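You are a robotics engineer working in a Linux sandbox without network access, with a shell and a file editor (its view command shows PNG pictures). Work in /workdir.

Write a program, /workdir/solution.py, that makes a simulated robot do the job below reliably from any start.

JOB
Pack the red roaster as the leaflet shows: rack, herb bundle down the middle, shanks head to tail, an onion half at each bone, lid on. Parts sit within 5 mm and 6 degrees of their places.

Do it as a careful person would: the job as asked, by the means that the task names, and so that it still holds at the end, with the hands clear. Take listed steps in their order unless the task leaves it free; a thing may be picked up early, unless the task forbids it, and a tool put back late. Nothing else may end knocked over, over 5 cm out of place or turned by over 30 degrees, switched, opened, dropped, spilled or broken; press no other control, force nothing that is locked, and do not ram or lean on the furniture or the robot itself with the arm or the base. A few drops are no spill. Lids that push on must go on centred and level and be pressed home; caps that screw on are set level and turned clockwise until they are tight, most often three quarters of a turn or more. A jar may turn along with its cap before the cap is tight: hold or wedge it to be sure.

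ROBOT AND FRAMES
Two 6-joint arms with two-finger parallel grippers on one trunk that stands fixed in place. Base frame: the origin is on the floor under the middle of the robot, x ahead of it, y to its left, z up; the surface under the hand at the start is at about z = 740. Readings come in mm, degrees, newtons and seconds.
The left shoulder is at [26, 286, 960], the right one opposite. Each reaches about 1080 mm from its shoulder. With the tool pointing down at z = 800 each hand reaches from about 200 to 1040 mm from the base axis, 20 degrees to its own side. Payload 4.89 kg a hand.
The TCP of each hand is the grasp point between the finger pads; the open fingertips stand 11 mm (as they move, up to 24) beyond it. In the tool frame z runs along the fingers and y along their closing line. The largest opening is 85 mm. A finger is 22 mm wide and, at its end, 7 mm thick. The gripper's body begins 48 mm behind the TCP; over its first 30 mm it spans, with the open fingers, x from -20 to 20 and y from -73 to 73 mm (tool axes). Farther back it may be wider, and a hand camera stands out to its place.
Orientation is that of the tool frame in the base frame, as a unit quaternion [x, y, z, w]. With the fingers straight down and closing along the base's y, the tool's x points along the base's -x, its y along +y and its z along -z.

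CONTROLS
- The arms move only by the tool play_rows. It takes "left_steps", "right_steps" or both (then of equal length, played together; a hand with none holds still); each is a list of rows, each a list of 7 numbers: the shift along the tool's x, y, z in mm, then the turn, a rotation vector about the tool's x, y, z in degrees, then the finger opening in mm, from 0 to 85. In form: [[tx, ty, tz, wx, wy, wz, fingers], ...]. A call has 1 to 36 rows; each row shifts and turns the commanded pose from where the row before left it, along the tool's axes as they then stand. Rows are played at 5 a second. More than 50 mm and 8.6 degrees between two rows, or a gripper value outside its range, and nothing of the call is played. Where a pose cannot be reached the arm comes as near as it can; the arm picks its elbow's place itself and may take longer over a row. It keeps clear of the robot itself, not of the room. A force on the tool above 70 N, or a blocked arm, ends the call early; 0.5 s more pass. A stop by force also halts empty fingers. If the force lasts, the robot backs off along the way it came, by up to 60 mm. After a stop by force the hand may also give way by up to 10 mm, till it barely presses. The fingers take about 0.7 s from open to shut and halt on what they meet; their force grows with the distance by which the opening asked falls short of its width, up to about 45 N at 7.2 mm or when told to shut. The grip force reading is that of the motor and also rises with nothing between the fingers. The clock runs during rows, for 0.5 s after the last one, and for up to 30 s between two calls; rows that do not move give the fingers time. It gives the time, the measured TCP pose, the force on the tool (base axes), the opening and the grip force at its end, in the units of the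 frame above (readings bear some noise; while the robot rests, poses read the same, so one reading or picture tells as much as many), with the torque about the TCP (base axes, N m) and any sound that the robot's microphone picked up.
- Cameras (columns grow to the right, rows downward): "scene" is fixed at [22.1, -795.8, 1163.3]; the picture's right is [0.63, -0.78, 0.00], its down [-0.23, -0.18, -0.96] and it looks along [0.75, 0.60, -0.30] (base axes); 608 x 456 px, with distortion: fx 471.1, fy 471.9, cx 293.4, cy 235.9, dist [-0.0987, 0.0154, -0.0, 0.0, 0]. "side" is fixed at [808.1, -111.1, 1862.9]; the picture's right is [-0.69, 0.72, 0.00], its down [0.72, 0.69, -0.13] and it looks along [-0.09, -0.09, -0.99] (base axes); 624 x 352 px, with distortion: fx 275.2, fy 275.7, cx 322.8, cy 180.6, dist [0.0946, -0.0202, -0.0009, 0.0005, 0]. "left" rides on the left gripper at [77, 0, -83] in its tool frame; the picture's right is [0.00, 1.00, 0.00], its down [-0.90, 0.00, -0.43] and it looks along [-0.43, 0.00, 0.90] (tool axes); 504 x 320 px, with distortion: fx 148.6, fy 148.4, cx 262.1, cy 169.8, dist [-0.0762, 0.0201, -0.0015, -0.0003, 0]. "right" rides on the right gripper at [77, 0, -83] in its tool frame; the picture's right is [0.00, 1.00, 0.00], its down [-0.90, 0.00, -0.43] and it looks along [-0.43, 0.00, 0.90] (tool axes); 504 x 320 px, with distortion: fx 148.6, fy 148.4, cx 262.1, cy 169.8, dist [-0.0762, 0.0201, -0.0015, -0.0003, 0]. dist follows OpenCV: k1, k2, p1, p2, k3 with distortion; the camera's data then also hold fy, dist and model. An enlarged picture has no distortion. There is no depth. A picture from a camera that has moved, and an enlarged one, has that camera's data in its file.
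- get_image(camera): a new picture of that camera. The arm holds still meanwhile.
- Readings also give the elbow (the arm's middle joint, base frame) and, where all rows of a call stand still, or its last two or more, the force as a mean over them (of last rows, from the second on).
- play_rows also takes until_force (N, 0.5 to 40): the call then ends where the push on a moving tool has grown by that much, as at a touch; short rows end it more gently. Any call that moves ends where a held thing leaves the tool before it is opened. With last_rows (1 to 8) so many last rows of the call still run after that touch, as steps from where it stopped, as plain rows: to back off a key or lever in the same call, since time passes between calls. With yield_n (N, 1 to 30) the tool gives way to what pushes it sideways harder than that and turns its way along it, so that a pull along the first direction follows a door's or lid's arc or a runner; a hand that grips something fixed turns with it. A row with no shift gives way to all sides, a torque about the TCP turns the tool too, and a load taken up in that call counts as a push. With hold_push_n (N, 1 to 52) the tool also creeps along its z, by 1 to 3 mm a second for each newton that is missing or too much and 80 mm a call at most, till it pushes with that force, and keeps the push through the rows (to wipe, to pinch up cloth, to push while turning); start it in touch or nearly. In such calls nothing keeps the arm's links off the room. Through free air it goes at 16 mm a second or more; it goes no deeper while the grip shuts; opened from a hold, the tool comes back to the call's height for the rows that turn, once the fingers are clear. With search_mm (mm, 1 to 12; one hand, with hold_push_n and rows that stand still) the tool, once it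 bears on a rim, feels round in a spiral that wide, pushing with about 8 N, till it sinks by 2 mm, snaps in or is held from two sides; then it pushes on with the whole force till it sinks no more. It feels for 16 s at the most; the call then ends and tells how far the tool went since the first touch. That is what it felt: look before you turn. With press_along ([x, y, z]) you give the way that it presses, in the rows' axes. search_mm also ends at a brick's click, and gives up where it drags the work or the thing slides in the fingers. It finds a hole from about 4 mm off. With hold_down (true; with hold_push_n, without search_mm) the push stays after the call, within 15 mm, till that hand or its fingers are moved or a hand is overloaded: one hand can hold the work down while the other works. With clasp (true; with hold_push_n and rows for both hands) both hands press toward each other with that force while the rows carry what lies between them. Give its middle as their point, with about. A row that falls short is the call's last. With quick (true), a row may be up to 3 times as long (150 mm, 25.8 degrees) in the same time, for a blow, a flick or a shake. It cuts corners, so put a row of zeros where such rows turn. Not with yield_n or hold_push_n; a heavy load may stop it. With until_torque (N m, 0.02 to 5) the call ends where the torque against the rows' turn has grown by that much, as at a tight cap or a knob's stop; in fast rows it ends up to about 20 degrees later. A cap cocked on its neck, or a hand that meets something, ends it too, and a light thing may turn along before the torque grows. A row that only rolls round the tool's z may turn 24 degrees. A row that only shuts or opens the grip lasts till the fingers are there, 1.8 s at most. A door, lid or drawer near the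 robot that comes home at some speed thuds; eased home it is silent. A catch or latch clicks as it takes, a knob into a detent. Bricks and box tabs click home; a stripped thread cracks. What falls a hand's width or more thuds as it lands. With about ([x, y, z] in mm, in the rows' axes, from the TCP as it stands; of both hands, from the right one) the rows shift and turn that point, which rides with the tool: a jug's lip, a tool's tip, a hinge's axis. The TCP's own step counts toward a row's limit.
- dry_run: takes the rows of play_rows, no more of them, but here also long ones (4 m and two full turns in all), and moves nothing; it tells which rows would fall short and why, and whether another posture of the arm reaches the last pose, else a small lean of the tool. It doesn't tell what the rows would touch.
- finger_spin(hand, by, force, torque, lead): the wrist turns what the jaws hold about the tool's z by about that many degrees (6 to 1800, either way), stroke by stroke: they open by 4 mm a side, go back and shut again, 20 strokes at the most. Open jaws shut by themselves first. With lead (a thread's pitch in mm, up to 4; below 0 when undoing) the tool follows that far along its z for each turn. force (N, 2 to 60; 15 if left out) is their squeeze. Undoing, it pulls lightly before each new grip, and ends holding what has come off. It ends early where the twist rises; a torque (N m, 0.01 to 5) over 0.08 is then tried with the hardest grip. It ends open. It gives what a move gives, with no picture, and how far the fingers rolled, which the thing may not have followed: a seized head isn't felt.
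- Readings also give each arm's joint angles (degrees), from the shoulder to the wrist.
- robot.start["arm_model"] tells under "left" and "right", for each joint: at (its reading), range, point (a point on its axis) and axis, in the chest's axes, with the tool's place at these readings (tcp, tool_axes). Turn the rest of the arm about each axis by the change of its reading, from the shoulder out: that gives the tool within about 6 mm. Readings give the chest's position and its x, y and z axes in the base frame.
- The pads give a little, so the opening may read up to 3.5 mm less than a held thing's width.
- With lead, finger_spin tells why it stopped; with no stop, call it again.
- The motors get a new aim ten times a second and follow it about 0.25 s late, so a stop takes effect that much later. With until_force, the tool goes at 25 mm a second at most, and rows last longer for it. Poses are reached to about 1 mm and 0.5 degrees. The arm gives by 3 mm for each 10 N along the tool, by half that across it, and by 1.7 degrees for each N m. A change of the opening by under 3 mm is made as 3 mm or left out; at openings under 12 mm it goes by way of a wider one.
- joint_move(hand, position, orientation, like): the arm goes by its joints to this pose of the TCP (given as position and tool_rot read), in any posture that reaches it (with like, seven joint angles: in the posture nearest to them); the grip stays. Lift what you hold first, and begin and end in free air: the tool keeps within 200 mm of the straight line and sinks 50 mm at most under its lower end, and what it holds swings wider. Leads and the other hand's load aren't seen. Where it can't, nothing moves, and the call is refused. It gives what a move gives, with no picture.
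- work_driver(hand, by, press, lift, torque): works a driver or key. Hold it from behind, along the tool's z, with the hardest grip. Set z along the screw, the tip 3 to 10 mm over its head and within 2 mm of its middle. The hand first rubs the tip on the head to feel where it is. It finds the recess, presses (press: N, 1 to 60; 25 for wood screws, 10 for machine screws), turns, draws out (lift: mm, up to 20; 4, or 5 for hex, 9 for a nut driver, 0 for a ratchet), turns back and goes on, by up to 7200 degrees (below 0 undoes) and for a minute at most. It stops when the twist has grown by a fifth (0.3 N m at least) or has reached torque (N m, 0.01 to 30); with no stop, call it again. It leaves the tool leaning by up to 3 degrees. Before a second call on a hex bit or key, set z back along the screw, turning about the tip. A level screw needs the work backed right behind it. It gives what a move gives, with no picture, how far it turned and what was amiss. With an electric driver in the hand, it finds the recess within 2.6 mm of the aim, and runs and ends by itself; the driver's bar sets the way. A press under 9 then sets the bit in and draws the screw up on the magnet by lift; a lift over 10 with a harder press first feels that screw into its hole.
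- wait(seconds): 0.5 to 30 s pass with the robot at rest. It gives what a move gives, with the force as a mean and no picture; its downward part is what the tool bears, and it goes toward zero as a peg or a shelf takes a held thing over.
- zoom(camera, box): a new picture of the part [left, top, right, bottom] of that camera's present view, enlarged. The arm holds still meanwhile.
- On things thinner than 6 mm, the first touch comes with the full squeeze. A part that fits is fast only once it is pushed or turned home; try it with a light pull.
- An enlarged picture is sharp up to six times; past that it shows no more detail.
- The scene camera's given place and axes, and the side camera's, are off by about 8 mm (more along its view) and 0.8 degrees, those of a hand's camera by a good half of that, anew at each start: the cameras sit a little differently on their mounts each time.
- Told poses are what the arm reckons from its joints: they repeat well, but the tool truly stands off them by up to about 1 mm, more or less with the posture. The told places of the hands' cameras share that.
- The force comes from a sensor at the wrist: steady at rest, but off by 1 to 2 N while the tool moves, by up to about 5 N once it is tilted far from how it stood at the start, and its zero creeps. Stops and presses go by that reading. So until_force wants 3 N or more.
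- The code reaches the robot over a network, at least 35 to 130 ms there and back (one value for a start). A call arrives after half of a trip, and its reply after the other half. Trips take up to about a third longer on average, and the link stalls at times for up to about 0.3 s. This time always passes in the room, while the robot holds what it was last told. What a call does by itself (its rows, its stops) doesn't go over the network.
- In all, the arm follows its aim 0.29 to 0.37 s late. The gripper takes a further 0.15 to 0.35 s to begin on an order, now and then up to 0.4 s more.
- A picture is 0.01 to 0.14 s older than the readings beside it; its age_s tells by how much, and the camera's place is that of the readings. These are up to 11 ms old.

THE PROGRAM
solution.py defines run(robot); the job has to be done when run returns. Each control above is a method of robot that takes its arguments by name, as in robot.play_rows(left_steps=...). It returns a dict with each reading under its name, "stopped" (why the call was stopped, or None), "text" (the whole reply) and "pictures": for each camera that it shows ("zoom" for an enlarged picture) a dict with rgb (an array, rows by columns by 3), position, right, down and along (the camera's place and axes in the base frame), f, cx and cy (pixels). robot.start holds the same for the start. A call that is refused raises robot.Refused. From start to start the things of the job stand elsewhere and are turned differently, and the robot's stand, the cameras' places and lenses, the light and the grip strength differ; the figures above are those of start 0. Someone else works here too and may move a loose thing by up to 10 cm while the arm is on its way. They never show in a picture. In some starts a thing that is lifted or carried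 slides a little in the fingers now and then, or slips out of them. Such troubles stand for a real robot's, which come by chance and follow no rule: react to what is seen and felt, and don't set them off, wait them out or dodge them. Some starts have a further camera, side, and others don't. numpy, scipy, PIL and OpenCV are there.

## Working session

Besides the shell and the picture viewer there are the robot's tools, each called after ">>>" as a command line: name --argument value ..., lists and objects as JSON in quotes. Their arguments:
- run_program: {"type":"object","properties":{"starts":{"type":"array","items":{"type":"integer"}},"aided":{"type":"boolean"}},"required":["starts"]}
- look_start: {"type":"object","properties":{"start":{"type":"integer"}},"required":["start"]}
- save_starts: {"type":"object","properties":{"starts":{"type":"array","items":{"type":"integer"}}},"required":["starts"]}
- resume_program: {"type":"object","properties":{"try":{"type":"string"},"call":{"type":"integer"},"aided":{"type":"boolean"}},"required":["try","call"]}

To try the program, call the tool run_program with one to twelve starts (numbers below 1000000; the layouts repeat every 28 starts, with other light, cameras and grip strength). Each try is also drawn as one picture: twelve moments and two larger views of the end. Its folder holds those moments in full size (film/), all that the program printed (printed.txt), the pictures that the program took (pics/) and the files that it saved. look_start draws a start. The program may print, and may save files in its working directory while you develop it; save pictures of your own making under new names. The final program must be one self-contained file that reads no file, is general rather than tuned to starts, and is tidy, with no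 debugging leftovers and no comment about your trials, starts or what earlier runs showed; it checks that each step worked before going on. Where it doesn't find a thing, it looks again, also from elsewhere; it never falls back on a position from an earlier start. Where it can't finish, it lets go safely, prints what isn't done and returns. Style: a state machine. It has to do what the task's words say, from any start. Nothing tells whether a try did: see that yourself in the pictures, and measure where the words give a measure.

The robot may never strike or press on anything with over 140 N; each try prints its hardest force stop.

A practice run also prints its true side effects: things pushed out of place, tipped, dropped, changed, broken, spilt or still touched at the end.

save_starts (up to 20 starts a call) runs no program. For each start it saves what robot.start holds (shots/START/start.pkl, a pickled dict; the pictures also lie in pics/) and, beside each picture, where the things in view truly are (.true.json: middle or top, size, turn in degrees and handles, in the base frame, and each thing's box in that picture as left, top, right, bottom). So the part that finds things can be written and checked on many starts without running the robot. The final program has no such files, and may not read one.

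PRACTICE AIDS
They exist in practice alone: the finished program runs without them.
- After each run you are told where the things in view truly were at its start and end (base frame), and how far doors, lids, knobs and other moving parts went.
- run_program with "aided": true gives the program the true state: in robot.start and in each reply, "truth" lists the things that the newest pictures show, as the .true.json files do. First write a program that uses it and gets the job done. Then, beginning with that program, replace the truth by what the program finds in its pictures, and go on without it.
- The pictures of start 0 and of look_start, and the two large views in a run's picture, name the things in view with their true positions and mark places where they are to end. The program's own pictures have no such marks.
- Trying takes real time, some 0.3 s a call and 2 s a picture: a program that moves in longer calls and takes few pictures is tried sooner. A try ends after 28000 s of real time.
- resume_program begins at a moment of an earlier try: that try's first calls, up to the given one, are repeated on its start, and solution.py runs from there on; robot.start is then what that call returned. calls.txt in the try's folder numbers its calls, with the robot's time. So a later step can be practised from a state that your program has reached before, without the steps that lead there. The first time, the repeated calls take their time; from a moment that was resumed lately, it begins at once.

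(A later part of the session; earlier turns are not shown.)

```bash
cd /workdir; cat src/d_plan.py
```

```text
# ---------------------------------------------------------------------------------------------
# Planning how to take a part from where it lies to where it should lie

ROOMY = 12.0                # more clearance than this gains nothing
APPROACH = 60.0             # the hand comes and goes along its fingers, over this length
LIFT = 70.0                 # a part has to be within reach up to this far over where it rests
NUDGE = 36.0                # how far the fingers draw a thing that they cannot grip
WRIST = 70.0                # room needed round the middle of a wrist joint

Stance = namedtuple("Stance", "cost pose floor")    # pose: of the part
Plan = namedtuple("Plan", "grip start goal pick_margin put_margin")


class Thing:
    """A part that has been seen."""

    def __init__(self, shape, pose):
        self.shape, self.pose = shape, pose
        self.is_level = self.is_staged = False
        self.bumps = []             # where fingertips were stopped on their way to it
        self.corrections = self.nudges = 0


def raised(pose, height):
    return shift(0, 0, height) @ pose


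def backed(pose):
    return pose @ shift(0, 0, -APPROACH)


@functools.lru_cache(maxsize=None)
def gripper_points(opening):
    """Points all over the fingers, and on the connector, camera and wrist behind them."""
    points = [(x, side * y, z)
              for half, corners in finger_blocks(opening)
              for a, b in zip(corners, corners[1:] + corners[:1])
              for y, z in np.linspace(a, b, int(np.hypot(*np.subtract(a, b)) / 5) + 1, False)
              for x in np.linspace(-half, half, 5) for side in (1, -1)]
    points += itertools.product((-54, -42, -31), (-20, 0, 20), (-73, -92, -111))
    points += [(x, y, z) for x, z in ((85, -73), (97, -95), (64, -83)) for y in (-13, 0, 13)]
    return np.concatenate([points] + [oval(40, 40, 2, 16) + [0, 0, z] for z in (-93, -135, -175)])


def clearance(points, things):
    """The least distance from these points to these things, up to ROOMY. Firm things give less."""
    points, room = points[points[:, 2] < TABLE + 105], ROOMY
    for thing in things:
        near = points[np.hypot(*(points - thing.pose[:3, 3]).T[:2]) < thing.shape.size + ROOMY]
        if len(near):
            least = thing.shape.distance(apply(inverse(thing.pose), near)).min()
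            room = min(room, least, 2 * least if thing.shape.firm else least)
    return room


def hand_room(tool, opening, floor, others):
    """The clearance of the gripper at a pose and as it rises from there, and its lowest point."""
    points = apply(tool, gripper_points(round(opening)))
    lowest = points[:, 2].min()
    if lowest < floor + 1.5:
        return -np.inf, lowest
    tips = points[points[:, 2] < lowest + 10]
    return clearance(np.r_[points, tips + [0, 0, 12], tips + [0, 0, 24]], others), lowest


def wrist_is_clear(arm, tool, things):
    joints = arm.wrist(tool)
    lowest = joints[:, 2].min() - WRIST
    return lowest > TABLE + 105 or lowest > TABLE and all(
        thing.shape.distance(apply(inverse(thing.pose), joints)).min() > WRIST for thing in things)


def stance(shape, pose, cost=0.0):
    """A part that is not level may lean on something, with the table under the rest of it."""
    floor = apply(pose, shape.points)[:, 2].min() if tilt_of(pose) < 1 else TABLE
    return Stance(cost, pose, max(floor, TABLE))


def best_stance(arm, jaws, stances, others, least_room, budget, kerb=TABLE, bumps=()):
    """The cheapest of these stances for the jaws, with its full cost; None if all are over budget.

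    Under the height kerb, and near the bumps, the fingers might meet something that is not known.
    """
    best = None
    for cost, pose, floor in stances:
        tool = pose @ jaws.tool
        cost += (tilt_of(tool @ DOWN) / 30) ** 2 + 0.004 * abs(arm.reach(tool)[1])
        for bump, tip in itertools.product(bumps, fingertips(tool, jaws.width)):
            cost += 1.5 / (1 + (np.hypot(*(bump - tip)[:2]) / 10) ** 2)
        if cost < budget and all(map(arm.reaches, (tool, raised(tool, LIFT), backed(tool)))):
            room, lowest = hand_room(tool, jaws.width + 4, floor, others)
            if room >= least_room and wrist_is_clear(arm, tool, others):
                cost += 12 / (room + 3) + 0.15 * max(0.0, max(floor + 4, kerb) - lowest)
                if cost < budget:
                    best, budget = Stance(cost, pose, floor), cost
    return best


def finger_margin(jaws, held, others, widest=8):
    """How far to open each finger from the part: as near to it as to anything else."""
    def least_gap(margin):
        opening = jaws.width + 2 * margin
        return min(margin, hand_room(held.pose @ jaws.tool, opening, held.floor, others)[0])

    return max((margin for margin in (2, 3, 4, 6, 8) if margin <= widest), key=least_gap)


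def plan_transfer(arm, thing, goals, others, mishaps):
    """The best grip by which an arm can take a thing to one of these stances, or None.

    After mishaps a sure hold counts for more and room for less, and the choice is varied.
    """
    shape, chance = thing.shape, np.random.default_rng(mishaps)
    least_room = max(-2.0, 0.5 - 0.5 * mishaps - 1.5 * thing.is_staged)
    starts = [stance(shape, thing.pose @ turn) for turn in shape.turns()]
    grips = [grip._replace(cost=grip.cost * (1 + 0.3 * mishaps) + chance.uniform(0, 0.4 * mishaps))
             for grip in shape.grips(thing.pose)]
    best, budget = None, np.inf
    for grip in sorted(grips, key=lambda grip: grip.cost):
        if grip.cost >= budget:
            break
        put = best_stance(arm, grip.hold, goals, others, least_room, budget - grip.cost)
        pick = put and best_stance(arm, grip.entry, starts, others, least_room,
                                   budget - grip.cost - put.cost, TABLE + BOARD + 2, thing.bumps)
        if pick:
            best, budget = (grip, pick, put), grip.cost + put.cost + pick.cost
    if best is None:
        return None
    grip, pick, put = best
    widest = (8, 3, 2)[len(thing.bumps) // 2 % 3]
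    return Plan(grip, pick.pose, put.pose, finger_margin(grip.entry, pick, others, widest),
                finger_margin(grip.hold, put, others))


def plan_nudge(arm, thing, others, target, mishaps):
    """Where to press the shut fingers on a piece of food, and the way to draw it; or None."""
    chance = np.random.default_rng(mishaps)
    points = apply(thing.pose, thing.shape.points[::7])
    way = max(oval(NUDGE, NUDGE, 2, 16), key=lambda way: clearance(points + way, others)
              - 0.05 * gap(shift(*way) @ thing.pose, target) + chance.uniform(0, 0.3 * mishaps))
    tops = [Stance(0.02 * gap(shift(*top), thing.pose) + chance.uniform(0, 0.2 * mishaps),
                   level(*top, yaw), TABLE)
            for top in thing.shape.ridge(thing.pose) for yaw in range(0, 360, 30)]
    presses = []
    for lean, pitch in itertools.product((0, -12, 12), (0, -15, 15, -30, 30)):
        jaws = pinch((0, 0, 0), 0.0, 0.0, lean, pitch).hold
        press = best_stance(arm, jaws, tops, others, 0.5, np.inf)
        if press:
            presses.append((press.cost, press.pose @ jaws.tool))
    return (min(presses, key=lambda press: press[0])[1], way) if presses else None
```

```bash
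cd /workdir; cat src/e_job.py
```

```text
# ---------------------------------------------------------------------------------------------
# The job

Slot = namedtuple("Slot", "name shape pose")        # pose: in the roaster's frame

SLOTS = (
    Slot("rack", RACK, shift(0, 0, DECK)),
    Slot("herb bundle", HERB, shift(0, 0, DECK + HERB.rest)),
    Slot("left shank", SHANK, level(-28, 41, DECK + SHANK.rest, 0)),
    Slot("right shank", SHANK, level(28, -41, DECK + SHANK.rest, 180)),
    Slot("far onion half", ONION, shift(70, 38, DECK + ONION.rest)),
    Slot("near onion half", ONION, shift(-70, -38, DECK + ONION.rest)),
    Slot("lid", LID, shift(0, 0, LID_SEAT)),
)
COUNTS = {ROASTER: 1, LID: 1, RACK: 1, SHANK: 2, ONION: 2, HERB: 1}

FIRST_LOOKS = ((800, -50), (800, 200), (800, -350), (680, -50), (900, 50))
NARROWEST = 12.2            # on their way to a narrower opening the fingers would let go
MOST_SETBACKS, MOST_TRANSFERS = 50, 90


class Job:
    """A state machine. Each state is a method that returns the next one, or None at the end."""

    def __init__(self, robot):
        self.robot = robot
        self.left, self.right = Arm(robot, "left"), Arm(robot, "right")
        self.arm = self.left
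        self.things = []
        self.hints = {}             # for each shape, where to begin looking for a missing one
        self.filled = {}            # for each filled slot's name, the thing in it
        self.spots = []             # places where food may be put down: (position, cost)
        self.homes = {}             # where the rack and the lid stood on the table
        self.calibrated = []
        self.slots = []             # the empty slots of the step in hand
        self.line = []              # things to move for that step, of which one is enough
        self.queue = []             # those of them that have not been tried yet
        self.thing, self.arms, self.plan = None, [], None
        self.in_hand = None         # pose of the held thing in the tool frame
        self.fruitless = []         # the shapes sought in vain on the whole table
        self.most_filled = 0
        self.mishaps = 0            # since the job last got further
        self.alarms = 0             # checks in a row at which something seemed to have moved
        self.setbacks = self.transfers = 0

    def run(self):
        state = self.find_rack
        while state:
            try:
                state = state()
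            except (Retry, self.robot.Refused) as trouble:
                print(f"Setback: {trouble}")
                self.setbacks += 1
                if self.setbacks > MOST_SETBACKS + 3:
                    break
                state = self.recover if self.setbacks <= MOST_SETBACKS else self.finish
            except GiveUp as reason:
                print(f"Cannot go on: {reason}")
                state = self.finish
        missing = [slot.name for slot in SLOTS if slot.name not in self.filled]
        print("Not in place: " + ", ".join(missing) if missing else "The roaster is packed.")

    # -- What is known ---------------------------------------------------------------------

    def known(self, shape):
        return [thing for thing in self.things if thing.shape is shape]

    def lacks(self, shape):
        return len(self.known(shape)) < COUNTS[shape]

    def others(self, thing):
        return [other for other in self.things if other is not thing]

    def forget(self, thing):
        self.things = self.others(thing)
        self.hints[thing.shape] = thing.pose[:2, 3]
        self.filled = {name: other for name, other in self.filled.items() if other is not thing}

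    @property
    def roaster(self):
        return self.known(ROASTER)[0]

    def in_roaster(self, pose):
        return not self.lacks(ROASTER) and oval_distance(
            apply(inverse(self.roaster.pose), [pose[:3, 3]]), 121, 86)[0] < 0

    def contents(self):
        return [thing for thing in self.things
                if thing.shape is not ROASTER and self.in_roaster(thing.pose)]

    def move_roaster(self, pose):
        """Take a new measure of the roaster; what lies in it goes along."""
        pose = min((pose @ turn for turn in ROASTER.turns()),
                   key=lambda turned: abs(wrap(yaw_of(turned) - yaw_of(self.roaster.pose))))
        change = pose @ inverse(self.roaster.pose)
        for thing in self.contents() + [self.roaster]:
            thing.pose = change @ thing.pose

    def fills(self, thing, slot):
        """Whether a thing lies well in a slot. At first it has to lie better than is asked."""
        error = inverse(self.roaster.pose @ slot.pose) @ thing.pose
        turned = 0.0 if thing.shape is ONION else abs(wrap(yaw_of(error), thing.shape.period))
        settled = thing.corrections >= 2 or self.filled.get(slot.name) is thing
        most_off, most_turned = (4.0, 5.0) if settled else (3.0, 3.5)
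        return (thing.shape is slot.shape and thing.is_level
                and np.linalg.norm(error[:3, 3]) < most_off and turned < most_turned)

    # -- Looking ---------------------------------------------------------------------------

    def use(self, arm):
        if arm is not self.arm:
            self.arm.park()
            self.arm = arm

    def nearer_arm(self, point):
        """The right arm, which serves the roaster, unless the point is too far for it."""
        spare = [arm.reach(placed(DOWN, point))[0] for arm in (self.right, self.left)]
        return self.right if spare[0] > min(-30.0, spare[1]) and point[1] < 330 else self.left

    def look(self, arm, point, radius, distance, slant=8.0, aside=0.0, swing=0.0):
        self.use(arm)
        arm.go(arm.viewpoint(point, distance, slant, aside, swing))
        return arm.picture(ball(point, radius, 30))

    def look_twice(self, arm, point, radius, distance, aside):
        first = aside if arm.pose[1, 3] > point[1] else -aside
        return [self.look(arm, point, radius, distance, aside=angle) for angle in (first, -first)]

    def without_others(self, views, thing):
        for other in self.others(thing):
            views = [other.shape.hide(view, other.pose) for view in views]
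        return views

    def refit(self, thing, views):
        """Measure a thing in two pictures. False if they do not show it near its last place."""
        shape, views = thing.shape, self.without_others(views, thing)
        fits = [shape.measure(views, thing.pose)] + shape.locate(views, thing.pose[:3, 3], 30)
        pose, share = max(fits, key=lambda fit: fit[1])
        if share < shape.least_share or gap(pose, thing.pose) > 45:
            return False
        supports = (DECK,) if self.in_roaster(pose) and not shape.firm else shape.supports
        flat = shape.flattened(views, pose, share, supports)
        thing.pose, thing.is_level = (pose, False) if flat is None else (flat, True)
        return True

    def find_rim(self, views):
        """The roaster's pose, near its last one, and the share of its rim that fits."""
        last = self.roaster.pose
        guesses = [last] + ROASTER.candidates(views[0], last[:3, 3], 120)[:2]
        return max((ROASTER.measure(views, guess) for guess in guesses), key=lambda fit: fit[1])

    def scan(self, point, half, aside=16):
        """Look for whatever is missing, round a point of the table."""
        point = np.r_[point, TABLE + 25]
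        views = self.look_twice(self.nearer_arm(point), point, half + 10, 200 + 0.85 * half, aside)
        for shape in COUNTS:
            rest = self.without_others(views, None)
            for pose, _ in shape.locate(rest, point, half) if self.lacks(shape) else ():
                taken = any(gap(pose, thing.pose) < 60 if shape.firm else
                            thing.shape.distance(apply(inverse(thing.pose), [pose[:3, 3]]))[0] < 0
                            for thing in self.things if thing.shape is shape or not shape.firm)
                if self.lacks(shape) and not taken:
                    self.things.append(Thing(shape, pose))

    def seek(self, shape, scans):
        for scan in scans:
            if self.lacks(shape):
                self.scan(*scan)

    def seek_everywhere(self, shape):
        places = [(self.homes[RACK][0, 3] + dx, y) for dx in (-130, 90) for y in range(-520, 521, 208)]
        places.sort(key=lambda place: np.linalg.norm(place - self.hints[shape]))
        self.seek(shape, [(place, 160) for place in places])

    def verify(self, is_unmoved, name):
        """Act on a single picture's word that something has moved, unless it always says so."""
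        if not is_unmoved and self.alarms < 2:
            self.alarms += 1
            raise Retry(f"the {name} has moved")

    # -- Handling --------------------------------------------------------------------------

    def close_on_food(self, width):
        """Send the fingers well inside a width: at a mere touch they may shut with full force."""
        arm, bite = self.arm, self.thing.shape.bite
        arm.fingers(width - bite)
        if arm.squeeze < 1 and arm.asked - bite > NARROWEST:
            arm.fingers(arm.asked - bite)

    def holds(self):
        """Whether the thing is in the hand. A slack grip on food is taken up in small steps."""
        arm, shape = self.arm, self.thing.shape
        for _ in range(0 if shape.firm else 4):
            lack = shape.squeeze - arm.squeeze
            if lack < 2.5 or arm.squeeze < 1 or arm.asked <= NARROWEST:
                break
            arm.fingers(max(NARROWEST, arm.asked - min(lack / 3.5, 2.5)))
        return arm.squeeze > 2.5 and arm.opening > 0.5 * self.plan.grip.hold.width

    def check_hold(self):
        if not self.holds():
            raise Retry(f"the {self.thing.shape.name} has left the hand")

    def hover(self, tool):
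        """The tool pose over this one at which the hand and its load pass over everything."""
        rise = max(0.0, TRAVEL - tool[2, 3])
        if self.in_hand is not None:
            lowest = apply(tool @ self.in_hand, self.thing.shape.points)[:, 2].min()
            rise = max(rise, TABLE + 112 - lowest)
        return self.arm.within_reach(raised(tool, rise))

    def rise(self):
        """Lift the hand clear of everything, straight up for a start."""
        start = self.arm.pose
        if start[2, 3] < TRAVEL - 10:
            self.arm.move(raised(start, min(LIFT, TRAVEL - start[2, 3])), self.hover(start), step=20)

    def feel_down(self, tool):
        """Lower the load toward a tool pose until it rests. Gives how far over the pose that is."""
        arm, touch = self.arm, self.thing.shape.touch
        clear = LIFT if self.mishaps or any(map(self.lacks, COUNTS)) else 35.0
        arm.go(self.hover(tool), raised(tool, LIFT), raised(tool, clear), step=15)
        if arm.move(raised(tool, 6), step=3.0, until_force=touch):
            self.check_hold()
            arm.go(raised(arm.pose, 6))
        arm.move(raised(tool, 4), raised(tool, -12), step=0.8, until_force=touch)
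        return arm.pose[2, 3] - tool[2, 3]

    def let_go(self, margin):
        arm = self.arm
        self.thing.pose, self.in_hand = arm.pose @ self.in_hand, None
        arm.fingers(arm.opening + 2 * margin + 1)
        arm.go(backed(arm.pose), step=10)
        self.rise()

    def draw(self, tool, way):
        """Touch a thing with the shut fingers at a tool pose, and draw it along under them."""
        arm = self.arm
        arm.asked = 0.0
        arm.go(self.hover(tool))
        arm.go(raised(tool, 8), step=4.0, until_force=5.0)
        if arm.move(raised(tool, -6), step=0.8, until_force=3.5):
            arm.play([shift(*way * part) @ arm.pose for part in np.linspace(0, 1, 19)], hold_push_n=5.0)
        self.rise()

    def spare_places(self):
        """Stances in which to put the thing down away from the roaster, for a better grip later."""
        thing, shape = self.thing, self.thing.shape
        if shape.firm:
            return [stance(shape, self.homes[shape] @ turn) for turn in shape.turns()
                    if shape in self.homes]
        chance, stances = np.random.default_rng(self.transfers), []
        yaws = [yaw_of(self.roaster.pose @ slot.pose) for slot in self.slots if slot.shape is shape]
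        for (spot, cost), (laying, lean_cost), yaw in itertools.product(
                self.spots, shape.layings(thing.pose), range(0, 360, 30)):
            pose = raised(level(*spot, yaw), -apply(laying, shape.points)[:, 2].min()) @ laying
            turn = min((abs(wrap(yaw - wanted, shape.period)) for wanted in yaws), default=0)
            cost += lean_cost + 0.008 * turn + chance.uniform(0, 0.4 * self.mishaps)
            if clearance(apply(pose, shape.points[::7]), self.others(thing)) > 8:
                stances.append(Stance(cost, pose, spot[2]))
        return stances

    # -- States ----------------------------------------------------------------------------

    def find_rack(self):
        for x, y in FIRST_LOOKS:
            point = np.array([x, y, TABLE + PLATE])
            view = self.look(self.nearer_arm(point), point, 260, 480, 18)
            for pose in RACK.guesses([view], point, 220):
                self.things = [Thing(RACK, placed(pose, (*pose[:2, 3], point[2])))]
                return self.calibrate
        raise GiveUp("the rack is nowhere to be seen")

    def calibrate(self):
        """Find how each camera sits on its hand, from pictures of the rack."""
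        rack, = self.things
        for arm in (self.right, self.left):
            if arm in self.calibrated:
                continue
            swing, sightings = 70 - 12 * (self.setbacks % 4), []
            for distance, slant, turn in ((420, 15, 0), (300, 30, -swing), (260, 42, 0),
                                          (300, 30, swing), (200, 8, 0)):
                view = self.look(arm, rack.pose[:3, 3], 125, distance, slant, swing=turn)
                found = find_holes(view, placed(np.eye(4), rack.pose[:3, 3]), (150, 150))
                if found:
                    sightings.append((view, *found[1:]))
            mount, pose, miss = calibrate(sightings) if len(sightings) >= 4 else (None, None, np.inf)
            if miss > 0.8 + 0.2 * self.setbacks:
                raise Retry("the pictures of the rack do not agree")
            arm.mount, rack.pose = mount, pose
            self.calibrated.append(arm)
        self.homes[RACK] = rack.pose
        x, y = rack.pose[:2, 3]
        self.hints = {shape: np.array([x, y - 300] if shape.firm else [x + 20, y + 190])
                      for shape in COUNTS}
        return self.take_stock

    def take_stock(self):
        """Look for what is missing, where it is likeliest to be."""
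        x, y = self.homes[RACK][:2, 3]
        for shape in reversed(COUNTS):
            place = np.minimum(self.hints[shape], [x + 160, 560])
            self.seek(shape, [(place, 240), (place, 130)])
        self.seek_everywhere(ROASTER)
        if self.lacks(ROASTER):
            raise GiveUp("the roaster is nowhere to be seen")
        if not self.spots:
            near = max(self.roaster.pose[0, 3] - 70, x - 105)
            self.spots = [((near + dx, y, TABLE), dx / 60) for dx in (0, 70, 140)]
        return self.inspect

    def inspect(self):
        """Measure the roaster and what lies in it or on it."""
        roaster = self.roaster
        covers = [thing for thing in self.contents() if thing.shape.firm and thing.pose[2, 3] > TABLE + 45]
        arm = self.right
        views = self.look_twice(arm, roaster.pose[:3, 3] + [0, 0, 70], 150, 260, 20 if covers else 12)
        if not covers:
            pose, share = self.find_rim(views)
            if share < ROASTER.least_share:
                self.forget(roaster)
                raise Retry("the roaster is not where it was")
            self.move_roaster(pose)
        food = [thing for thing in self.contents() if not thing.shape.firm]
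        lost = [thing for thing in covers or food or self.contents() if not self.refit(thing, views)]
        for thing in lost:
            self.forget(thing)
        if lost:
            raise Retry(f"the {lost[0].shape.name} is not where it was in the roaster")
        self.filled = {slot.name: thing for slot in SLOTS for thing in self.contents()
                       if self.fills(thing, slot)}
        return self.choose

    def choose(self):
        """Take the leaflet's first step that is not done, and a thing to do it with."""
        empty = [slot for slot in SLOTS if slot.name not in self.filled]
        if not empty:
            return self.finish
        self.transfers += 1
        if self.transfers > MOST_TRANSFERS:
            raise GiveUp("too many attempts")
        if len(self.filled) > self.most_filled:
            self.most_filled, self.mishaps = len(self.filled), 0
        shape = empty[0].shape
        self.slots = [slot for slot in empty if slot.shape is shape]
        later = SLOTS[SLOTS.index(self.slots[-1]) + 1:]
        for slot in later:
            if slot.shape is not shape:
                self.filled.pop(slot.name, None)
        loose = [thing for thing in self.things if thing not in self.filled.values()]
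        strays = [thing for thing in self.contents() if thing in loose]
        if strays:
            strays.sort(key=lambda thing: thing.shape.rest - thing.pose[2, 3] + 6 * (thing.shape is shape))
            return self.line_up(strays, self.contents())
        if self.lacks(shape) and self.fruitless.count(shape) < 2:
            return self.search
        wanted = sorted((thing for thing in loose if thing.shape is shape),
                        key=lambda thing: gap(thing.pose, self.roaster.pose))
        if not wanted:
            raise GiveUp(f"no {shape.name} is to be seen")
        return self.line_up(wanted[:1], loose)

    def search(self):
        """Look in the roaster and all over the table for the part that is needed next."""
        shape, middle = self.slots[0].shape, self.roaster.pose[:2, 3]
        self.seek(shape, [(middle, 110, 8), (middle, 110, 22)])
        self.seek_everywhere(shape)
        if self.lacks(shape):
            self.fruitless.append(shape)
        return self.inspect

    def line_up(self, wanted, neighbours):
        """Line up the things that should be moved, then the food that may be in their way."""
        def away(thing):
            return gap(thing.pose, wanted[0].pose)

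        self.line = wanted + sorted((thing for thing in neighbours if thing not in wanted
                                     and not thing.shape.firm and away(thing) < 110), key=away)
        self.queue = [thing for thing in self.line if len(thing.bumps) < 6]
        return self.aim

    def aim(self):
        """Turn to the next thing in the queue, and rank the arms for it."""
        if not self.queue:
            return self.nudge
        thing = self.thing = self.queue.pop(0)
        first = self.right if thing.shape.firm else self.nearer_arm(thing.pose[:3, 3])
        self.arms = [first, self.left if first is self.right else self.right]
        return self.measure

    def nudge(self):
        """Nothing in the line can be gripped: draw a piece of food toward free room."""
        for thing in self.line:
            thing.bumps = []
        food = [thing for thing in self.line if not thing.shape.firm]
        thing = min(food, key=lambda thing: (thing.nudges, thing.shape.rest), default=None)
        if thing:
            thing.nudges += 1
            is_inside = self.in_roaster(thing.pose)
            self.use(self.right if is_inside else self.nearer_arm(thing.pose[:3, 3]))
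            target = self.roaster.pose if is_inside else shift(*self.spots[0][0])
            plan = plan_nudge(self.arm, thing, self.others(thing), target, self.mishaps)
            if plan:
                self.draw(*plan)
        raise Retry(f"no grip on the {self.line[0].shape.name}")

    def measure(self):
        """Look closely at the thing, with the camera of the arm that is to take it."""
        thing, shape = self.thing, self.thing.shape
        if self.in_roaster(thing.pose):
            thing.corrections += 1
            self.arms = [self.right]
            self.use(self.right)
            return self.make_plan
        views = self.look_twice(self.arms[0], thing.pose[:3, 3], shape.size + 25,
                                max(230, 190 + shape.size), 20 if shape.firm else 25)
        before = thing.pose
        if not self.refit(thing, views):
            self.forget(thing)
            print(f"The {shape.name} is not where it was.")
            return self.take_stock
        if gap(before, thing.pose) > 15:
            return self.choose
        if shape.firm and thing.is_level and thing.pose[2, 3] < TABLE + 20:
            self.homes[shape] = thing.pose
        return self.make_plan

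    def make_plan(self):
        """Plan to take the thing to its slot if it is due, else to a spare place."""
        thing, shape, arm, others = self.thing, self.thing.shape, self.arms[0], self.others(self.thing)
        places = [self.roaster.pose @ slot.pose for slot in self.slots if slot.shape is shape]
        goals = [stance(shape, place @ turn, 0.005 * gap(thing.pose, place))
                 for place in places for turn in shape.turns()]
        self.plan = None
        if goals and arm is self.right and (thing.is_level or shape.firm) \
                and thing not in self.filled.values():
            self.plan = plan_transfer(arm, thing, goals, others, self.mishaps)
            self.mishaps += self.plan is None and thing.is_staged
        self.plan = self.plan or plan_transfer(arm, thing, self.spare_places(), others, self.mishaps)
        if self.plan:
            return self.grasp
        self.arms.pop(0)
        return self.measure if self.arms else self.aim

    def grasp(self):
        arm, thing, plan = self.arm, self.thing, self.plan
        shape, (entry, hold, _) = thing.shape, plan.grip
        tool = plan.start @ entry.tool
        arm.asked = entry.width + 2 * plan.pick_margin
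        arm.go(self.hover(backed(tool)))
        arm.go(backed(tool), step=4.0, until_force=6.0)
        views = self.without_others([arm.picture(ball(thing.pose[:3, 3], shape.size + 20, 30))], thing)
        pose, share = shape.fit(views, plan.start, (10, 10, 1, 0.5, 0.5, 10), (8, 5, 3, 2.5))
        self.verify(share > 0.7 * shape.least_share and gap(pose, plan.start) < 5, shape.name)
        arm.move(tool, step=2.5, until_force=5.0)
        if miss_of(arm.pose, tool) > 3:
            thing.bumps.extend(fingertips(arm.pose, arm.opening))
            raise Retry(f"the fingers did not get to the {shape.name}")
        if shape.firm:
            arm.fingers(0)
        else:
            self.close_on_food(hold.width)
        if not self.holds() or not hold.width - 9 < arm.opening < entry.width + 6:
            thing.bumps.extend(fingertips(arm.pose, arm.opening))
            raise Retry(f"the fingers have not closed on the {shape.name} as they should")
        self.in_hand = shift(*(inverse(arm.pose) @ tool)[:3, 3] * [1, 0, 1]) @ inverse(hold.tool)
        return self.carry

    def carry(self):
        """Bring the thing over its goal, and see that both are still as they were."""
        arm, thing, shape = self.arm, self.thing, self.thing.shape
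        if not shape.firm and thing.is_level and thing.pose[2, 3] > TABLE + shape.rest + 6 \
                and not self.in_roaster(thing.pose):
            self.spots.append(((*thing.pose[:2, 3], TABLE + BOARD), 3.0))
        self.forget(thing)
        self.things.append(thing)
        thing.bumps = []
        arm.go(raised(arm.pose, LIFT), self.hover(arm.pose), step=20)
        self.check_hold()
        arm.go(self.hover(self.plan.goal @ inverse(self.in_hand)), step=30, turn=6)
        self.check_hold()
        thing.pose = arm.pose @ self.in_hand
        views = self.without_others([arm.picture(ball(thing.pose[:3, 3], shape.size + 10, 25))], thing)
        if shape is not LID:
            pose, share = shape.fit(views, thing.pose, (8, 1, 4, 1, 10, 2), (8, 5, 3, 2.5))
            slide = untwist(inverse(thing.pose) @ pose)
            if share > 0.7 * shape.least_share and (
                    shape is RACK or np.linalg.norm(slide[:3]) > 5 or np.linalg.norm(slide[3:]) > 7):
                self.in_hand = inverse(arm.pose) @ pose
        if not shape.firm and self.in_roaster(self.plan.goal):
            view = shape.hide(arm.picture(apply(self.roaster.pose, ROASTER.points)), thing.pose)
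            pose, share = self.find_rim([view])
            self.verify(share > 0.35 and gap(pose, self.roaster.pose) < 5, ROASTER.name)
        self.alarms = 0
        return self.set_down

    def set_down(self):
        packing = self.in_roaster(self.plan.goal)
        height = self.feel_down(self.plan.goal @ inverse(self.in_hand))
        if packing and height > (6 if self.thing.shape is LID else 8):
            raise Retry(f"the {self.thing.shape.name} met something over its place")
        self.let_go(self.plan.put_margin)
        self.thing.is_staged = not packing
        return self.inspect if packing or self.in_roaster(self.plan.start) else self.choose

    def put_back(self):
        self.rise()
        self.feel_down(self.plan.start @ inverse(self.in_hand))
        self.let_go(self.plan.pick_margin)

    def recover(self):
        """Get the hand empty and clear, and doubt what was near it."""
        if len(self.calibrated) < 2:
            return self.find_rack
        self.empty_hand()
        self.mishaps += 1
        return self.take_stock

    def empty_hand(self):
        arm = self.arm
        if self.in_hand is not None and self.holds():
            self.put_back()
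        elif self.in_hand is not None:
            self.thing.pose, self.in_hand = arm.pose @ self.in_hand, None
            self.forget(self.thing)
        if arm.pose[2, 3] < TRAVEL - 40:
            arm.fingers(max(arm.opening + 6, 20))
            arm.move(arm.pose @ shift(0, 0, -30), step=10)
        self.rise()

    def finish(self):
        self.empty_hand()
        self.arm.park()


def run(robot):
    Job(robot).run()
```

```bash
cd /workdir; cat src/c_shapes.py
```

```text
# ---------------------------------------------------------------------------------------------
# Colours

def redness(image):
    red, blue = hues(image)
    return ramp(red, 0.45, 0.75) * ramp(blue, 0.25, 0.1)


def purpleness(image):
    red, blue = hues(image)
    return ramp(red + blue, 0.25, 0.55) * ramp(blue, 0.0, 0.12)


def disc(radius):
    return cv2.getStructuringElement(cv2.MORPH_ELLIPSE, (2 * int(radius) + 1,) * 2)


def dip(chart, width):
    """How far a map lies under its surroundings, in patches up to this many pixels wide."""
    return cv2.morphologyEx(cv2.GaussianBlur(chart, (0, 0), 0.5 + width / 40), cv2.MORPH_CLOSE,
                            disc(width / 2), borderType=cv2.BORDER_REPLICATE) - chart


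def brownness(image, pace):
    """Patches of brown or green on a paler and greyer ground."""
    blue = hues(cv2.GaussianBlur(image, (0, 0), 2 / pace))[1]
    contrast = dip(np.log(image.min(2) + 6.0), 90 / pace) + 1.5 * dip(blue, 90 / pace)
    return ramp(contrast, 0.6, 1.0) * ramp(blue, -0.05, -0.2) * (1 - redness(image))


# ---------------------------------------------------------------------------------------------
# Shapes: how each kind of thing looks, what room it takes and how it can be held

BOARD = 12.0                # top of the prep board over the table
RACK_FOOT = 4.0             # floor of the roaster over the table
DECK = RACK_FOOT + PLATE    # top of the rack's plate, in the roaster
LID_SEAT = 80.0             # foot of the lid, on the roaster

Jaws = namedtuple("Jaws", "tool width")         # tool: its pose in the part's frame
Grip = namedtuple("Grip", "entry hold cost")    # the jaws as they meet the part, and as they hold it


def pinch(point, width, depth, lean=0.0, pitch=0.0, yaw=0.0, cost=0.0, skew=0.0):
    """The grip whose fingertips pass a point by this depth.

    With a skew the fingers meet the part at an angle, and swing it square as they close.
    """
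    axes = turn_x(lean) @ turn_y(pitch) @ turn_z(yaw) @ DOWN @ shift(0, 0, depth - fingertip(width))
    return Grip(Jaws(shift(*point) @ turn_z(skew) @ axes, width + 0.5 * abs(skew)),
                Jaws(shift(*point) @ axes, width), cost)


def curve_normals(pixels):
    """The outward normals of a closed curve in a picture."""
    along = unit(np.roll(pixels, -1, 0) - np.roll(pixels, 1, 0))
    normals = np.c_[along[:, 1], -along[:, 0]]
    return normals * np.sign(((pixels - pixels.mean(0)) * normals).sum())


def beyond(*overshoots):
    """The signed distance from a solid, given how far points lie past each of its faces."""
    overshoots = np.array(overshoots)
    return np.linalg.norm(np.maximum(overshoots, 0), axis=0) + np.minimum(overshoots.max(0), 0)


def box_distance(points, middle, half):
    return beyond(*(np.abs(points - middle) - half).T)


def oval_distance(points, half_x, half_y, power=3.1):
    x, y = np.abs(points[:, 0]) / half_x + 1e-6, np.abs(points[:, 1]) / half_y + 1e-6
    size = (x ** power + y ** power) ** (1 / power)
    return (size - 1) / np.hypot((x / size) ** (power - 1) / half_x, (y / size) ** (power - 1) / half_y)


class Shape:
    rest = 0.0              # height of the frame over what the part rests on
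    sight = 0.0             # height, in the frame, of the plane in which the part is looked for
    band = (4, 12)          # the strip round its plan that should look different from it
    period = 180            # the turn about z after which it is the same again
    supports = (0.0,)       # heights over the table that it may rest on
    level_tilt = 2.5        # how much a level part may seem to lean
    leeway = LOOSE
    least_share = 0.5       # of its outline, that has to fit the pictures
    firm = True             # whether it may be gripped with full force
    touch = 10.0            # N that show it has been set down

    @staticmethod
    def pallor(colour):
        """What rises across the outline, from the part to its ground."""
        return colour[..., 1:].min(-1)

    def turns(self):
        return [turn_z(yaw) for yaw in range(0, 360, self.period)]

    def hide(self, view, pose):
        """The view with this part marked as out of sight."""
        return view

    def fit(self, views, guess, leeway, spans=(10, 7, 4, 3, 2.5)):
        return fit_outline(self, views, guess, leeway, spans)

    def measure(self, views, guess):
        return self.fit(views, guess, self.leeway)

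    def candidates(self, view, middle, half):
        """Level poses near a point, at its height, that suit the picture; the best come first."""
        pace, extent = 2.0, np.abs(self.plan).max() + self.band[1]
        frame = shift(middle[0], middle[1], middle[2] + self.sight)
        image, in_sight, points = rectify(view, frame, (half + extent,) * 2, pace)
        inside, around = (np.where(in_sight, chart, blind).astype(np.float32)
                          for chart, blind in zip(self.maps(image, pace), (0.2, 0.4)))
        size = int(extent / pace) + 1
        yaws = np.arange(0, self.period, 4 if extent > 100 else 10)
        scores = []
        for yaw in yaws:
            stamp = np.zeros((2 * size + 1,) * 2, np.uint8)
            corners = (self.plan @ turn_z(yaw)[:2, :2].T / pace + size) * 8
            cv2.fillPoly(stamp, [np.round(corners).astype(np.int32)], 1, shift=3)
            away = cv2.distanceTransform(1 - stamp, cv2.DIST_L2, 3) * pace
            band = (away > self.band[0]) & (away <= self.band[1])
            scores.append(cv2.filter2D(inside, -1, stamp / stamp.sum())
                          - cv2.filter2D(around, -1, band / band.sum()))
        best, turn = np.max(scores, 0), np.argmax(scores, 0)
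        best[(np.abs(points - frame[:3, 3])[..., :2] > half).any(-1)] = -1
        found = []
        while best.max() > 0.3 and len(found) < 4:
            peak = np.unravel_index(np.argmax(best), best.shape)
            found.append(level(*points[peak][:2], middle[2], yaws[turn[peak]]))
            local = apply(inverse(found[-1]), points)[..., :2]
            best[(np.abs(local) < np.abs(self.plan).max(0) + 8).all(-1)] = -1
        return found

    def guesses(self, views, middle, half):
        """Poses near a point at which the candidates of two pictures meet."""
        lift = np.array([0, 0, self.sight])
        for support in self.supports if np.ptp(self.supports) > 20 else [np.mean(self.supports)]:
            place = middle[0], middle[1], TABLE + support + self.rest
            for pair in itertools.product(*(self.candidates(view, place, half) for view in views)):
                point, miss = crossing(views, [pose[:3, 3] + lift for pose in pair])
                if miss < 10 and -20 < point[2] - self.sight - place[2] < 90:
                    yield placed(pair[0], point - lift)

    def locate(self, views, middle, half):
        """Every pose near a point in which two pictures show the part: (pose, share), best first."""
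        fits = [self.measure(views, guess) for guess in self.guesses(views, middle, half)]
        return sorted((fit for fit in fits if fit[1] > self.least_share
                       and fit[0][2, 3] > TABLE + self.rest - 8), key=lambda fit: -fit[1])

    def seems_level(self, pose):
        return tilt_of(pose) < self.level_tilt

    def flattened(self, views, pose, share, supports):
        """The exact pose, if the pictures show the part level on one of these supports; else None."""
        support = min(supports, key=lambda height: abs(TABLE + height + self.rest - pose[2, 3]))
        guess = level(pose[0, 3], pose[1, 3], TABLE + support + self.rest, yaw_of(pose))
        off = abs(guess[2, 3] - pose[2, 3])
        if off > 9 or tilt_of(pose) > max(14 * (not self.firm), self.level_tilt):
            return None
        flat, flat_share = self.fit(views, guess, FLAT, (7, 4, 3, 2.5))
        return flat if off < 4.5 and self.seems_level(pose) or flat_share > share - 0.05 else None


class Roaster(Shape):
    """Known by the inner edge of its red rim. The frame lies in its foot, x along its length."""

    name, size, slack, sight, band = "roaster", 145.0, 1.0, 87.3, (0, 7)
    leeway = FLAT
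    points = oval(120.4, 85.6, 3.09, 160) + [0, 0, sight]
    plan = points[:, :2]

    def outline(self, view, pose):
        return self.points, -curve_normals(view.project(apply(pose, self.points)))

    def maps(self, image, pace):
        line = np.maximum(redness(image), ramp(dip(-hues(image)[0], 12 / pace), 0.06, 0.16))
        return 1 - redness(image), 1 - cv2.dilate(line, disc(3 / pace))

    def measure(self, views, guess):
        return self.fit(views, placed(guess, (guess[0, 3], guess[1, 3], TABLE)), FLAT)

    def distance(self, points):
        """Points have to keep to the side of the wall that the lowest of them is on."""
        flare = 0.1 * np.clip(points[:, 2], 0, 88)
        outside = oval_distance(points, 111.6 + flare, 76.8 + flare) - 2.3
        wall = outside * np.sign(outside[np.argmin(points[:, 2])]) - 2.3
        return np.minimum(beyond(wall, points[:, 2] - 88),
                          box_distance(np.abs(points), (133, 0, 76), (12, 36, 7)))


class Lid(Shape):
    """Known by the bead round its edge. The frame lies in its foot, x along its length."""

    name, size, slack, sight, band = "lid", 130.0, 1.5, 9.3, (3, 14)
    supports, touch = (0.0, LID_SEAT), 12.0
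    points = oval(121.4, 86.4, 3.15, 160) + [0, 0, sight]
    plan = oval(126.3, 91.3, 3.15, 60)[:, :2]

    @staticmethod
    def pallor(colour):
        return 150 * (colour[..., 1] + 4) / (colour[..., 0] + 4)

    def outline(self, view, pose):
        pixels = view.project(apply(pose, self.points))
        normals = curve_normals(pixels)
        return self.points - 4.9 * sight_planes(view, pixels, normals)[0] @ pose[:3, :3], normals

    def maps(self, image, pace):
        return (redness(image),) * 2

    def distance(self, points):
        return np.minimum(beyond(oval_distance(points, 126.3, 91.3), points[:, 2] - 34),
                          box_distance(points, (0, 0, 40), (19, 19, 20)))

    def grips(self, pose):
        return [pinch((0, 0, 52), 37.5, 18, yaw=yaw, cost=0.3 * (yaw != 0)) for yaw in (0, 90)]


class Rack(Shape):
    """Known by its holes. The frame lies in the top of its plate, x along its length."""

    name, size, rest, supports, touch = "rack", 115.0, PLATE, (0.0, RACK_FOOT), 9.0
    points = oval(109.5, 74.5, 3.1, 60)

    def guesses(self, views, middle, half):
        """The first pose that any picture gives: flat on the table, higher up, or leaning."""
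        planes = [shift(0, 0, PLATE), shift(0, 0, 80)] + [
            level(0, 0, 55, yaw) @ turn_x(40) for yaw in (0, 180, 90, 270)]
        for plane, view in itertools.product(planes, views):
            found = find_holes(view, shift(*middle[:2], TABLE) @ plane, (half + self.size,) * 2)
            if found:
                return [found[0]]
        return []

    def fit(self, views, guess, leeway, spans=None):
        sightings = []
        for view in views:
            spots = hole_spots(view, guess, (self.size, 80))
            if len(spots):
                points = hole_points(HOLES)
                miss, index = cKDTree(spots).query(apply(guess, points))
                sightings.append((view, points[miss < 7], view.project(spots[index[miss < 7]])))
        if sum(len(points) for _, points, _ in sightings) < 8:
            return guess, 0.0
        pose, good = fit_holes(sightings, guess, leeway)
        in_sight = sum(view.sees(view.project(apply(pose, hole_points(HOLES)))).sum() for view in views)
        return pose, good.sum() / max(in_sight, 15)

    def distance(self, points):
        return box_distance(np.abs(points), (79, 0, 26), (13, 2, 27))

    def grips(self, pose):
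        """By the edges of a handle, which keeps the rack from sagging; else by its faces."""
        return ([pinch((-79, 0, 32), 26.0, 0, yaw=yaw) for yaw in (-90, 90)]
                + [pinch((-79, 0, 16), 4.0, 0, yaw=yaw, cost=4) for yaw in (0, 180)])


class Food(Shape):
    """A solid of rings round an axis, with the frame in its middle.

    A ring is its place on the axis, its radius, and the radius's waves: cos, sin and cos 2.
    """

    supports, level_tilt, firm, touch = (0.0, BOARD), 5.0, False, 3.5
    bite = 6.5              # how far under its width the fingers are sent
    squeeze = 12.0          # N that hold it well and do it no harm
    axis, rings = np.eye(4), ()

    def __init__(self):
        rings = np.array([ring + (0,) * (5 - len(ring)) for ring in self.rings], float)
        run = np.r_[0, np.cumsum(np.hypot(*np.diff(rings[:, :2], axis=0).T))]
        self.profile = np.stack([np.interp(np.linspace(0, run[-1], int(run[-1] / 2)), run, column)
                                 for column in rings.T], 1)
        self.angles = np.arange(0.0, 360.0, 5.0)
        cos, sin = np.cos(np.radians(self.angles)), np.sin(np.radians(self.angles))
        radii = self.profile[:, 1:] @ [np.ones_like(cos), cos, sin, cos * cos - sin * sin]
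        along = self.profile[:, :1] + np.zeros_like(radii)
        self.skin = apply(self.axis, np.stack([along, radii * cos, radii * sin], -1))
        self.skin[..., 2] = np.maximum(self.skin[..., 2], -self.rest)
        self.points = self.skin.reshape(-1, 3)
        self.plan = cv2.convexHull(self.points[:, :2].astype(np.float32))[:, 0]
        self.size = float(np.linalg.norm(self.points, axis=1).max())

    def ring(self, along):
        """The radius at places on the axis, and the two offsets of the ring's middle."""
        return [np.interp(along, self.profile[:, 0], column) for column in self.profile.T[1:4]]

    def silhouette(self, view, pose):
        pixels = view.project(apply(pose, self.skin))
        mask = np.zeros(view.free.shape, np.uint8)
        for ring in range(0, len(pixels) - 1, 2):
            fill_hull(mask, pixels[ring:ring + 3].reshape(-1, 2), 1)
        return mask, pixels.reshape(-1, 2)

    def hide(self, view, pose):
        view = copy.copy(view)
        view.free = view.free * (1 - self.silhouette(view, pose)[0])
        return view

    def outline(self, view, pose):
        mask, pixels = self.silhouette(view, pose)
        contours = cv2.findContours(mask, cv2.RETR_EXTERNAL, cv2.CHAIN_APPROX_NONE)[0]
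        if not contours or len(max(contours, key=len)) < 30:
            return np.zeros((0, 3)), np.zeros((0, 2))
        curve = gaussian_filter1d(max(contours, key=len)[:, 0] * 1.0, 3, axis=0, mode="wrap")
        normals = curve_normals(curve)
        keep = np.nonzero(((curve > 3) & (curve < view.size - 4)).all(1))[0][::1 + len(curve) // 200]
        nearest = cKDTree(pixels).query(curve[keep] + 12 * normals[keep])[1]
        return self.points[nearest], normals[keep]

    def distance(self, points):
        along, y, z = apply(self.axis.T, points).T
        radius, middle_y, middle_z = self.ring(along)
        return beyond(np.hypot(y - middle_y, z - middle_z) - radius - 1.0,
                      np.abs(along) - self.profile[-1, 0])

    def ridge(self, pose):
        """Points along the top of the part as it lies."""
        along = np.linspace(-0.6, 0.6, 5) * self.profile[-1, 0]
        radius, y, z = self.ring(along)
        points = apply(pose @ self.axis, np.c_[along, y, z])
        points[:, 2] = np.minimum(points[:, 2] + radius, apply(pose, self.points)[:, 2].max())
        return points

    def layings(self, pose):
        """Orientations in which to lay the part down, each with a cost for not being upright."""
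        return [(np.eye(4), 0.0)]


class Shank(Food):
    """x runs to the bone; upright, the herb crust lies between +y and +z."""

    name, slack, period, rest, least_share, squeeze = "shank", 2.0, 360, 26.0, 0.42, 19.0
    leeway = (40, 40, 40, 0.02, 20, 40)
    rings = (
        (-62.5, 4.2, 0.2, -2.0), (-59, 12.3, 1.0, -2.8), (-55, 17.0, 1.1, -3.4, -0.5),
        (-50, 20.3, 1.2, -3.0, -0.9), (-44, 23.4, 1.2, -2.8, -1.1), (-37, 24.8, 0.8, -2.9, -1.6),
        (-30, 25.4, 0.6, -3.5, -1.3), (-22, 26.1, 1.2, -3.7, -0.3), (-14, 24.7, 1.2, -2.7, -0.3),
        (-6, 22.7, 1.8, -1.6, -0.8), (2, 20.0, 1.4, -1.9, -1.2), (10, 17.7, 0.9, -2.3, -1.0),
        (18, 15.4, -0.2, -2.9), (26, 13.0, 1.0, -3.3), (34, 10.9, 2.8, -3.5), (41, 9.5, 1.5, -2.7),
        (46, 7.7, 1.6, -2.5), (50, 5.3, 1.2, -3.6), (54, 5.2, 1.1, -4.0), (58, 6.6, 1.1, -4.2),
        (62.5, 6.7, 1.2, -4.0),
    )

    def maps(self, image, pace):
        return (brownness(image, pace),) * 2

    def crust_turn(self, views, pose):
        """The turn about x that lays the model's crust on the one seen."""
        skin = self.skin[(self.profile[:, 0] > -50) & (self.profile[:, 0] < 28)]
        points, outward = apply(pose, skin), unit(skin * [0, 1, 1]) @ pose[:3, :3].T
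        votes = np.zeros(len(self.angles))
        for view in views:
            pixels = view.project(points)
            facing = ramp((outward * unit(view.eye - points)).sum(-1), 0.2, 0.6) * view.sees(pixels)
            red, blue = np.subtract(hues(sample(view.colour, pixels)), view.cast()[:, None, None])
            votes += (facing * ramp(blue, 0.0, -0.25) * np.clip((0.14 - red) / 0.1, -1, 1)).sum(0)
        turns = np.arange(-180.0, 180.0)
        crust = ramp(np.abs(wrap(self.angles - 45 - turns[:, None])), 58, 42)
        return turn_x(turns[np.argmax(crust @ votes)])

    def measure(self, views, guess):
        pose, share = self.fit(views, guess, self.leeway)
        return self.fit(views, pose @ self.crust_turn(views, pose), self.leeway, (6, 4, 2.5))

    def seems_level(self, pose):
        return abs(pitch_of(pose)) < 3.5

    def layings(self, pose):
        """A shank on its side is rolled back in steps that the wrist can lean through."""
        roll = roll_of(pose)
        step = roll if abs(roll) < 58 else np.sign(roll) * min(56, abs(roll) / 2 + 12)
        return [(turn_x(roll - part * step), 8 * (1 - part))
                for part in ((1, 0.5, 0) if abs(roll) > 15 else (1,))]

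    def grips(self, pose):
        """By the thick end, or by the taper where the fingers need room: that is less sure."""
        thick = itertools.product((-24, -14), (0, -12, 12, -25, 25), (4, 8))
        taper = itertools.product((4, 7, 10, 13, 16), (0, -5, 5, -10, 10, -16, 16), (4,))
        found = []
        for (along, pitch, depth), lean, yaw in itertools.product(
                (*thick, *taper), np.linspace(-25, 25, 9), (0, 180)):
            lean = lean - roll_of(pose)
            middle = np.r_[along, self.ring(along)[1:]]
            axes = turn_x(lean) @ turn_y(pitch)
            local = (self.points - middle) @ axes[:3, :3]
            across = local[(np.abs(local[:, 0]) < 11) & (local[:, 2] > -depth), 1]
            middle += axes[:3, 1] * (across.max() + across.min()) / 2
            width = np.ptp(across) + np.interp(along, (0, 13), (1.0, 3.0))
            cost = 0.1 * max(0, along + 10) + 0.1 * (8 - depth)
            found.append(pinch(middle, width, depth, lean, pitch, yaw, cost))
        return found


class Onion(Food):
    """z runs from the flat base up to the cut face."""

    name, slack, period, rest, axis = "onion half", 1.2, 5, 14.0, turn_y(-90)
    leeway, least_share = (40, 40, 40, 15, 15, 0.02), 0.45
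    rings = ((-14, 20.7), (-9, 22.0), (-4, 22.2), (0, 21.4), (4, 20.3), (9, 18.2), (14, 14.5))
    face = oval(14.4, 14.4, 2, 48) + [0, 0, 14]

    def outline(self, view, pose):
        """The outline of the skin, and the edge of the cut face where skin shows beyond it."""
        points, normals = super().outline(view, pose)
        eye = unit(apply(inverse(pose), view.eye))
        skin = points[:, 2] < 12
        shows = (unit(self.face + [0, 0, 4]) @ eye > 0.25) & (eye[2] > 0.4)
        inward = -curve_normals(view.project(apply(pose, self.face)))
        return np.r_[points[skin], self.face[shows]], np.r_[normals[skin], inward[shows]]

    def maps(self, image, pace):
        purple = purpleness(image)
        pink = ramp(np.add(*hues(image)), 0.06, 0.16) * cv2.dilate(purple, disc(25 / pace))
        return pink * (1 - redness(image)), purple

    def likeness(self, views, pose):
        """How well the pictures show pale flesh on the cut face, and dark skin elsewhere."""
        matches = [np.zeros(1)]
        for view in views:
            skin = self.silhouette(view, pose)[0]
            shown = skin * view.free > 0
            if apply(inverse(pose), view.eye)[2] > self.rest:
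                fill_hull(skin, view.project(apply(pose, self.face)), 0)
            if shown.any():
                light = np.log(view.colour[shown][:, 1] + 6)
                matches.append(np.abs(ramp(light - np.percentile(light, 20), 0.6, 1.0) - skin[shown]))
        return np.concatenate(matches).mean()

    def measure(self, views, guess):
        """Where the guess does not fit well, the onion half may have toppled."""
        def merit(fit):
            return fit[1] * self.likeness(views, fit[0]) ** 4

        fits = [self.fit(views, guess, self.leeway)]
        if merit(fits[0]) < 0.4:
            axes = [(0, 0), (180, 0), *itertools.product((60, 120), range(0, 360, 60))]
            fits += [self.fit(views, level(*guess[:3, 3], yaw) @ turn_y(tilt), (40,) * 5 + (0.02,))
                     for tilt, yaw in axes]
        return max(fits, key=merit)

    def layings(self, pose):
        """Let go at under 60 degrees, it falls onto its base; from upside down that takes two steps."""
        tilt = tilt_of(pose)
        if tilt < 30:
            return super().layings(pose)
        costs = {0: 0.0, 20: 0.5, 35: 1.5, 48: 3.5} if tilt < 135 else {112: 0.0, 122: 1.0}
        return [(turn_y(sign * rest), cost) for rest, cost in costs.items() for sign in (1, -1)] + [
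            (placed(pose, (0, 0, 0)), 15.0)]

    def grips(self, pose):
        """The higher the fingertips, the more room they leave and the less sure is their hold."""
        if tilt_of(pose) >= 30:
            return [pinch((0, 0, -5), 45.5, depth, 0, pitch, 0, 0.4 * (8 - depth))
                    for depth, pitch in itertools.product((8, 3), range(-180, 180, 8))]
        heights = (5, 45.5, 0.0), (10, 45.0, 0.3), (12, 44.3, 1.2), (15, 42.5, 4.5)
        return [pinch((along, 0, -6), width, 8 - height, lean, pitch, yaw, cost + 0.05 * along)
                for (height, width, cost), (pitch, along), lean, yaw in itertools.product(
                    heights, ((0, 0), (-5, 0), (-10, 4), (-24, 0)), (0, -4, 4), (0, 180))]


class Herb(Food):
    """x runs along the bundle."""

    name, slack, rest, band, bite, squeeze = "herb bundle", 1.5, 9.0, (4, 18), 5.0, 8.0
    leeway = (40, 40, 40, 0.02, 20, 40)
    rings = ((-45, 4.0), (-41, 6.8), (-36, 8.8), (36, 8.8), (41, 6.8), (45, 4.0))

    def maps(self, image, pace):
        brown = brownness(image, pace)
        green = brown * ramp(np.add(*hues(image)), -0.2, -0.4)
        return brown * cv2.dilate(green, disc(4 / pace)), brown

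    def grips(self, pose):
        square = [pinch((along, 0, 0), 19.5, depth, lean, pitch,
                        cost=0.06 * abs(along) + 0.5 * (5 - depth) + (lean / 14) ** 2)
                  for along, lean, pitch, depth in itertools.product(
                      (0, -12, 12, -24, 24), range(-21, 22, 7), range(-40, 41, 10), (5, 2.5, 0))]
        far = [pinch((-22, 0, 0), 19.5, depth, 0, pitch, cost=4 + 0.04 * abs(skew), skew=skew)
               for (pitch, depth), skew in itertools.product(
                   ((-30, 1), (-40, 0), (-50, -1)), (-15, 15, -30, 30, -45, 45))]
        return square + far


ROASTER, LID, RACK, SHANK, ONION, HERB = Roaster(), Lid(), Rack(), Shank(), Onion(), Herb()
```

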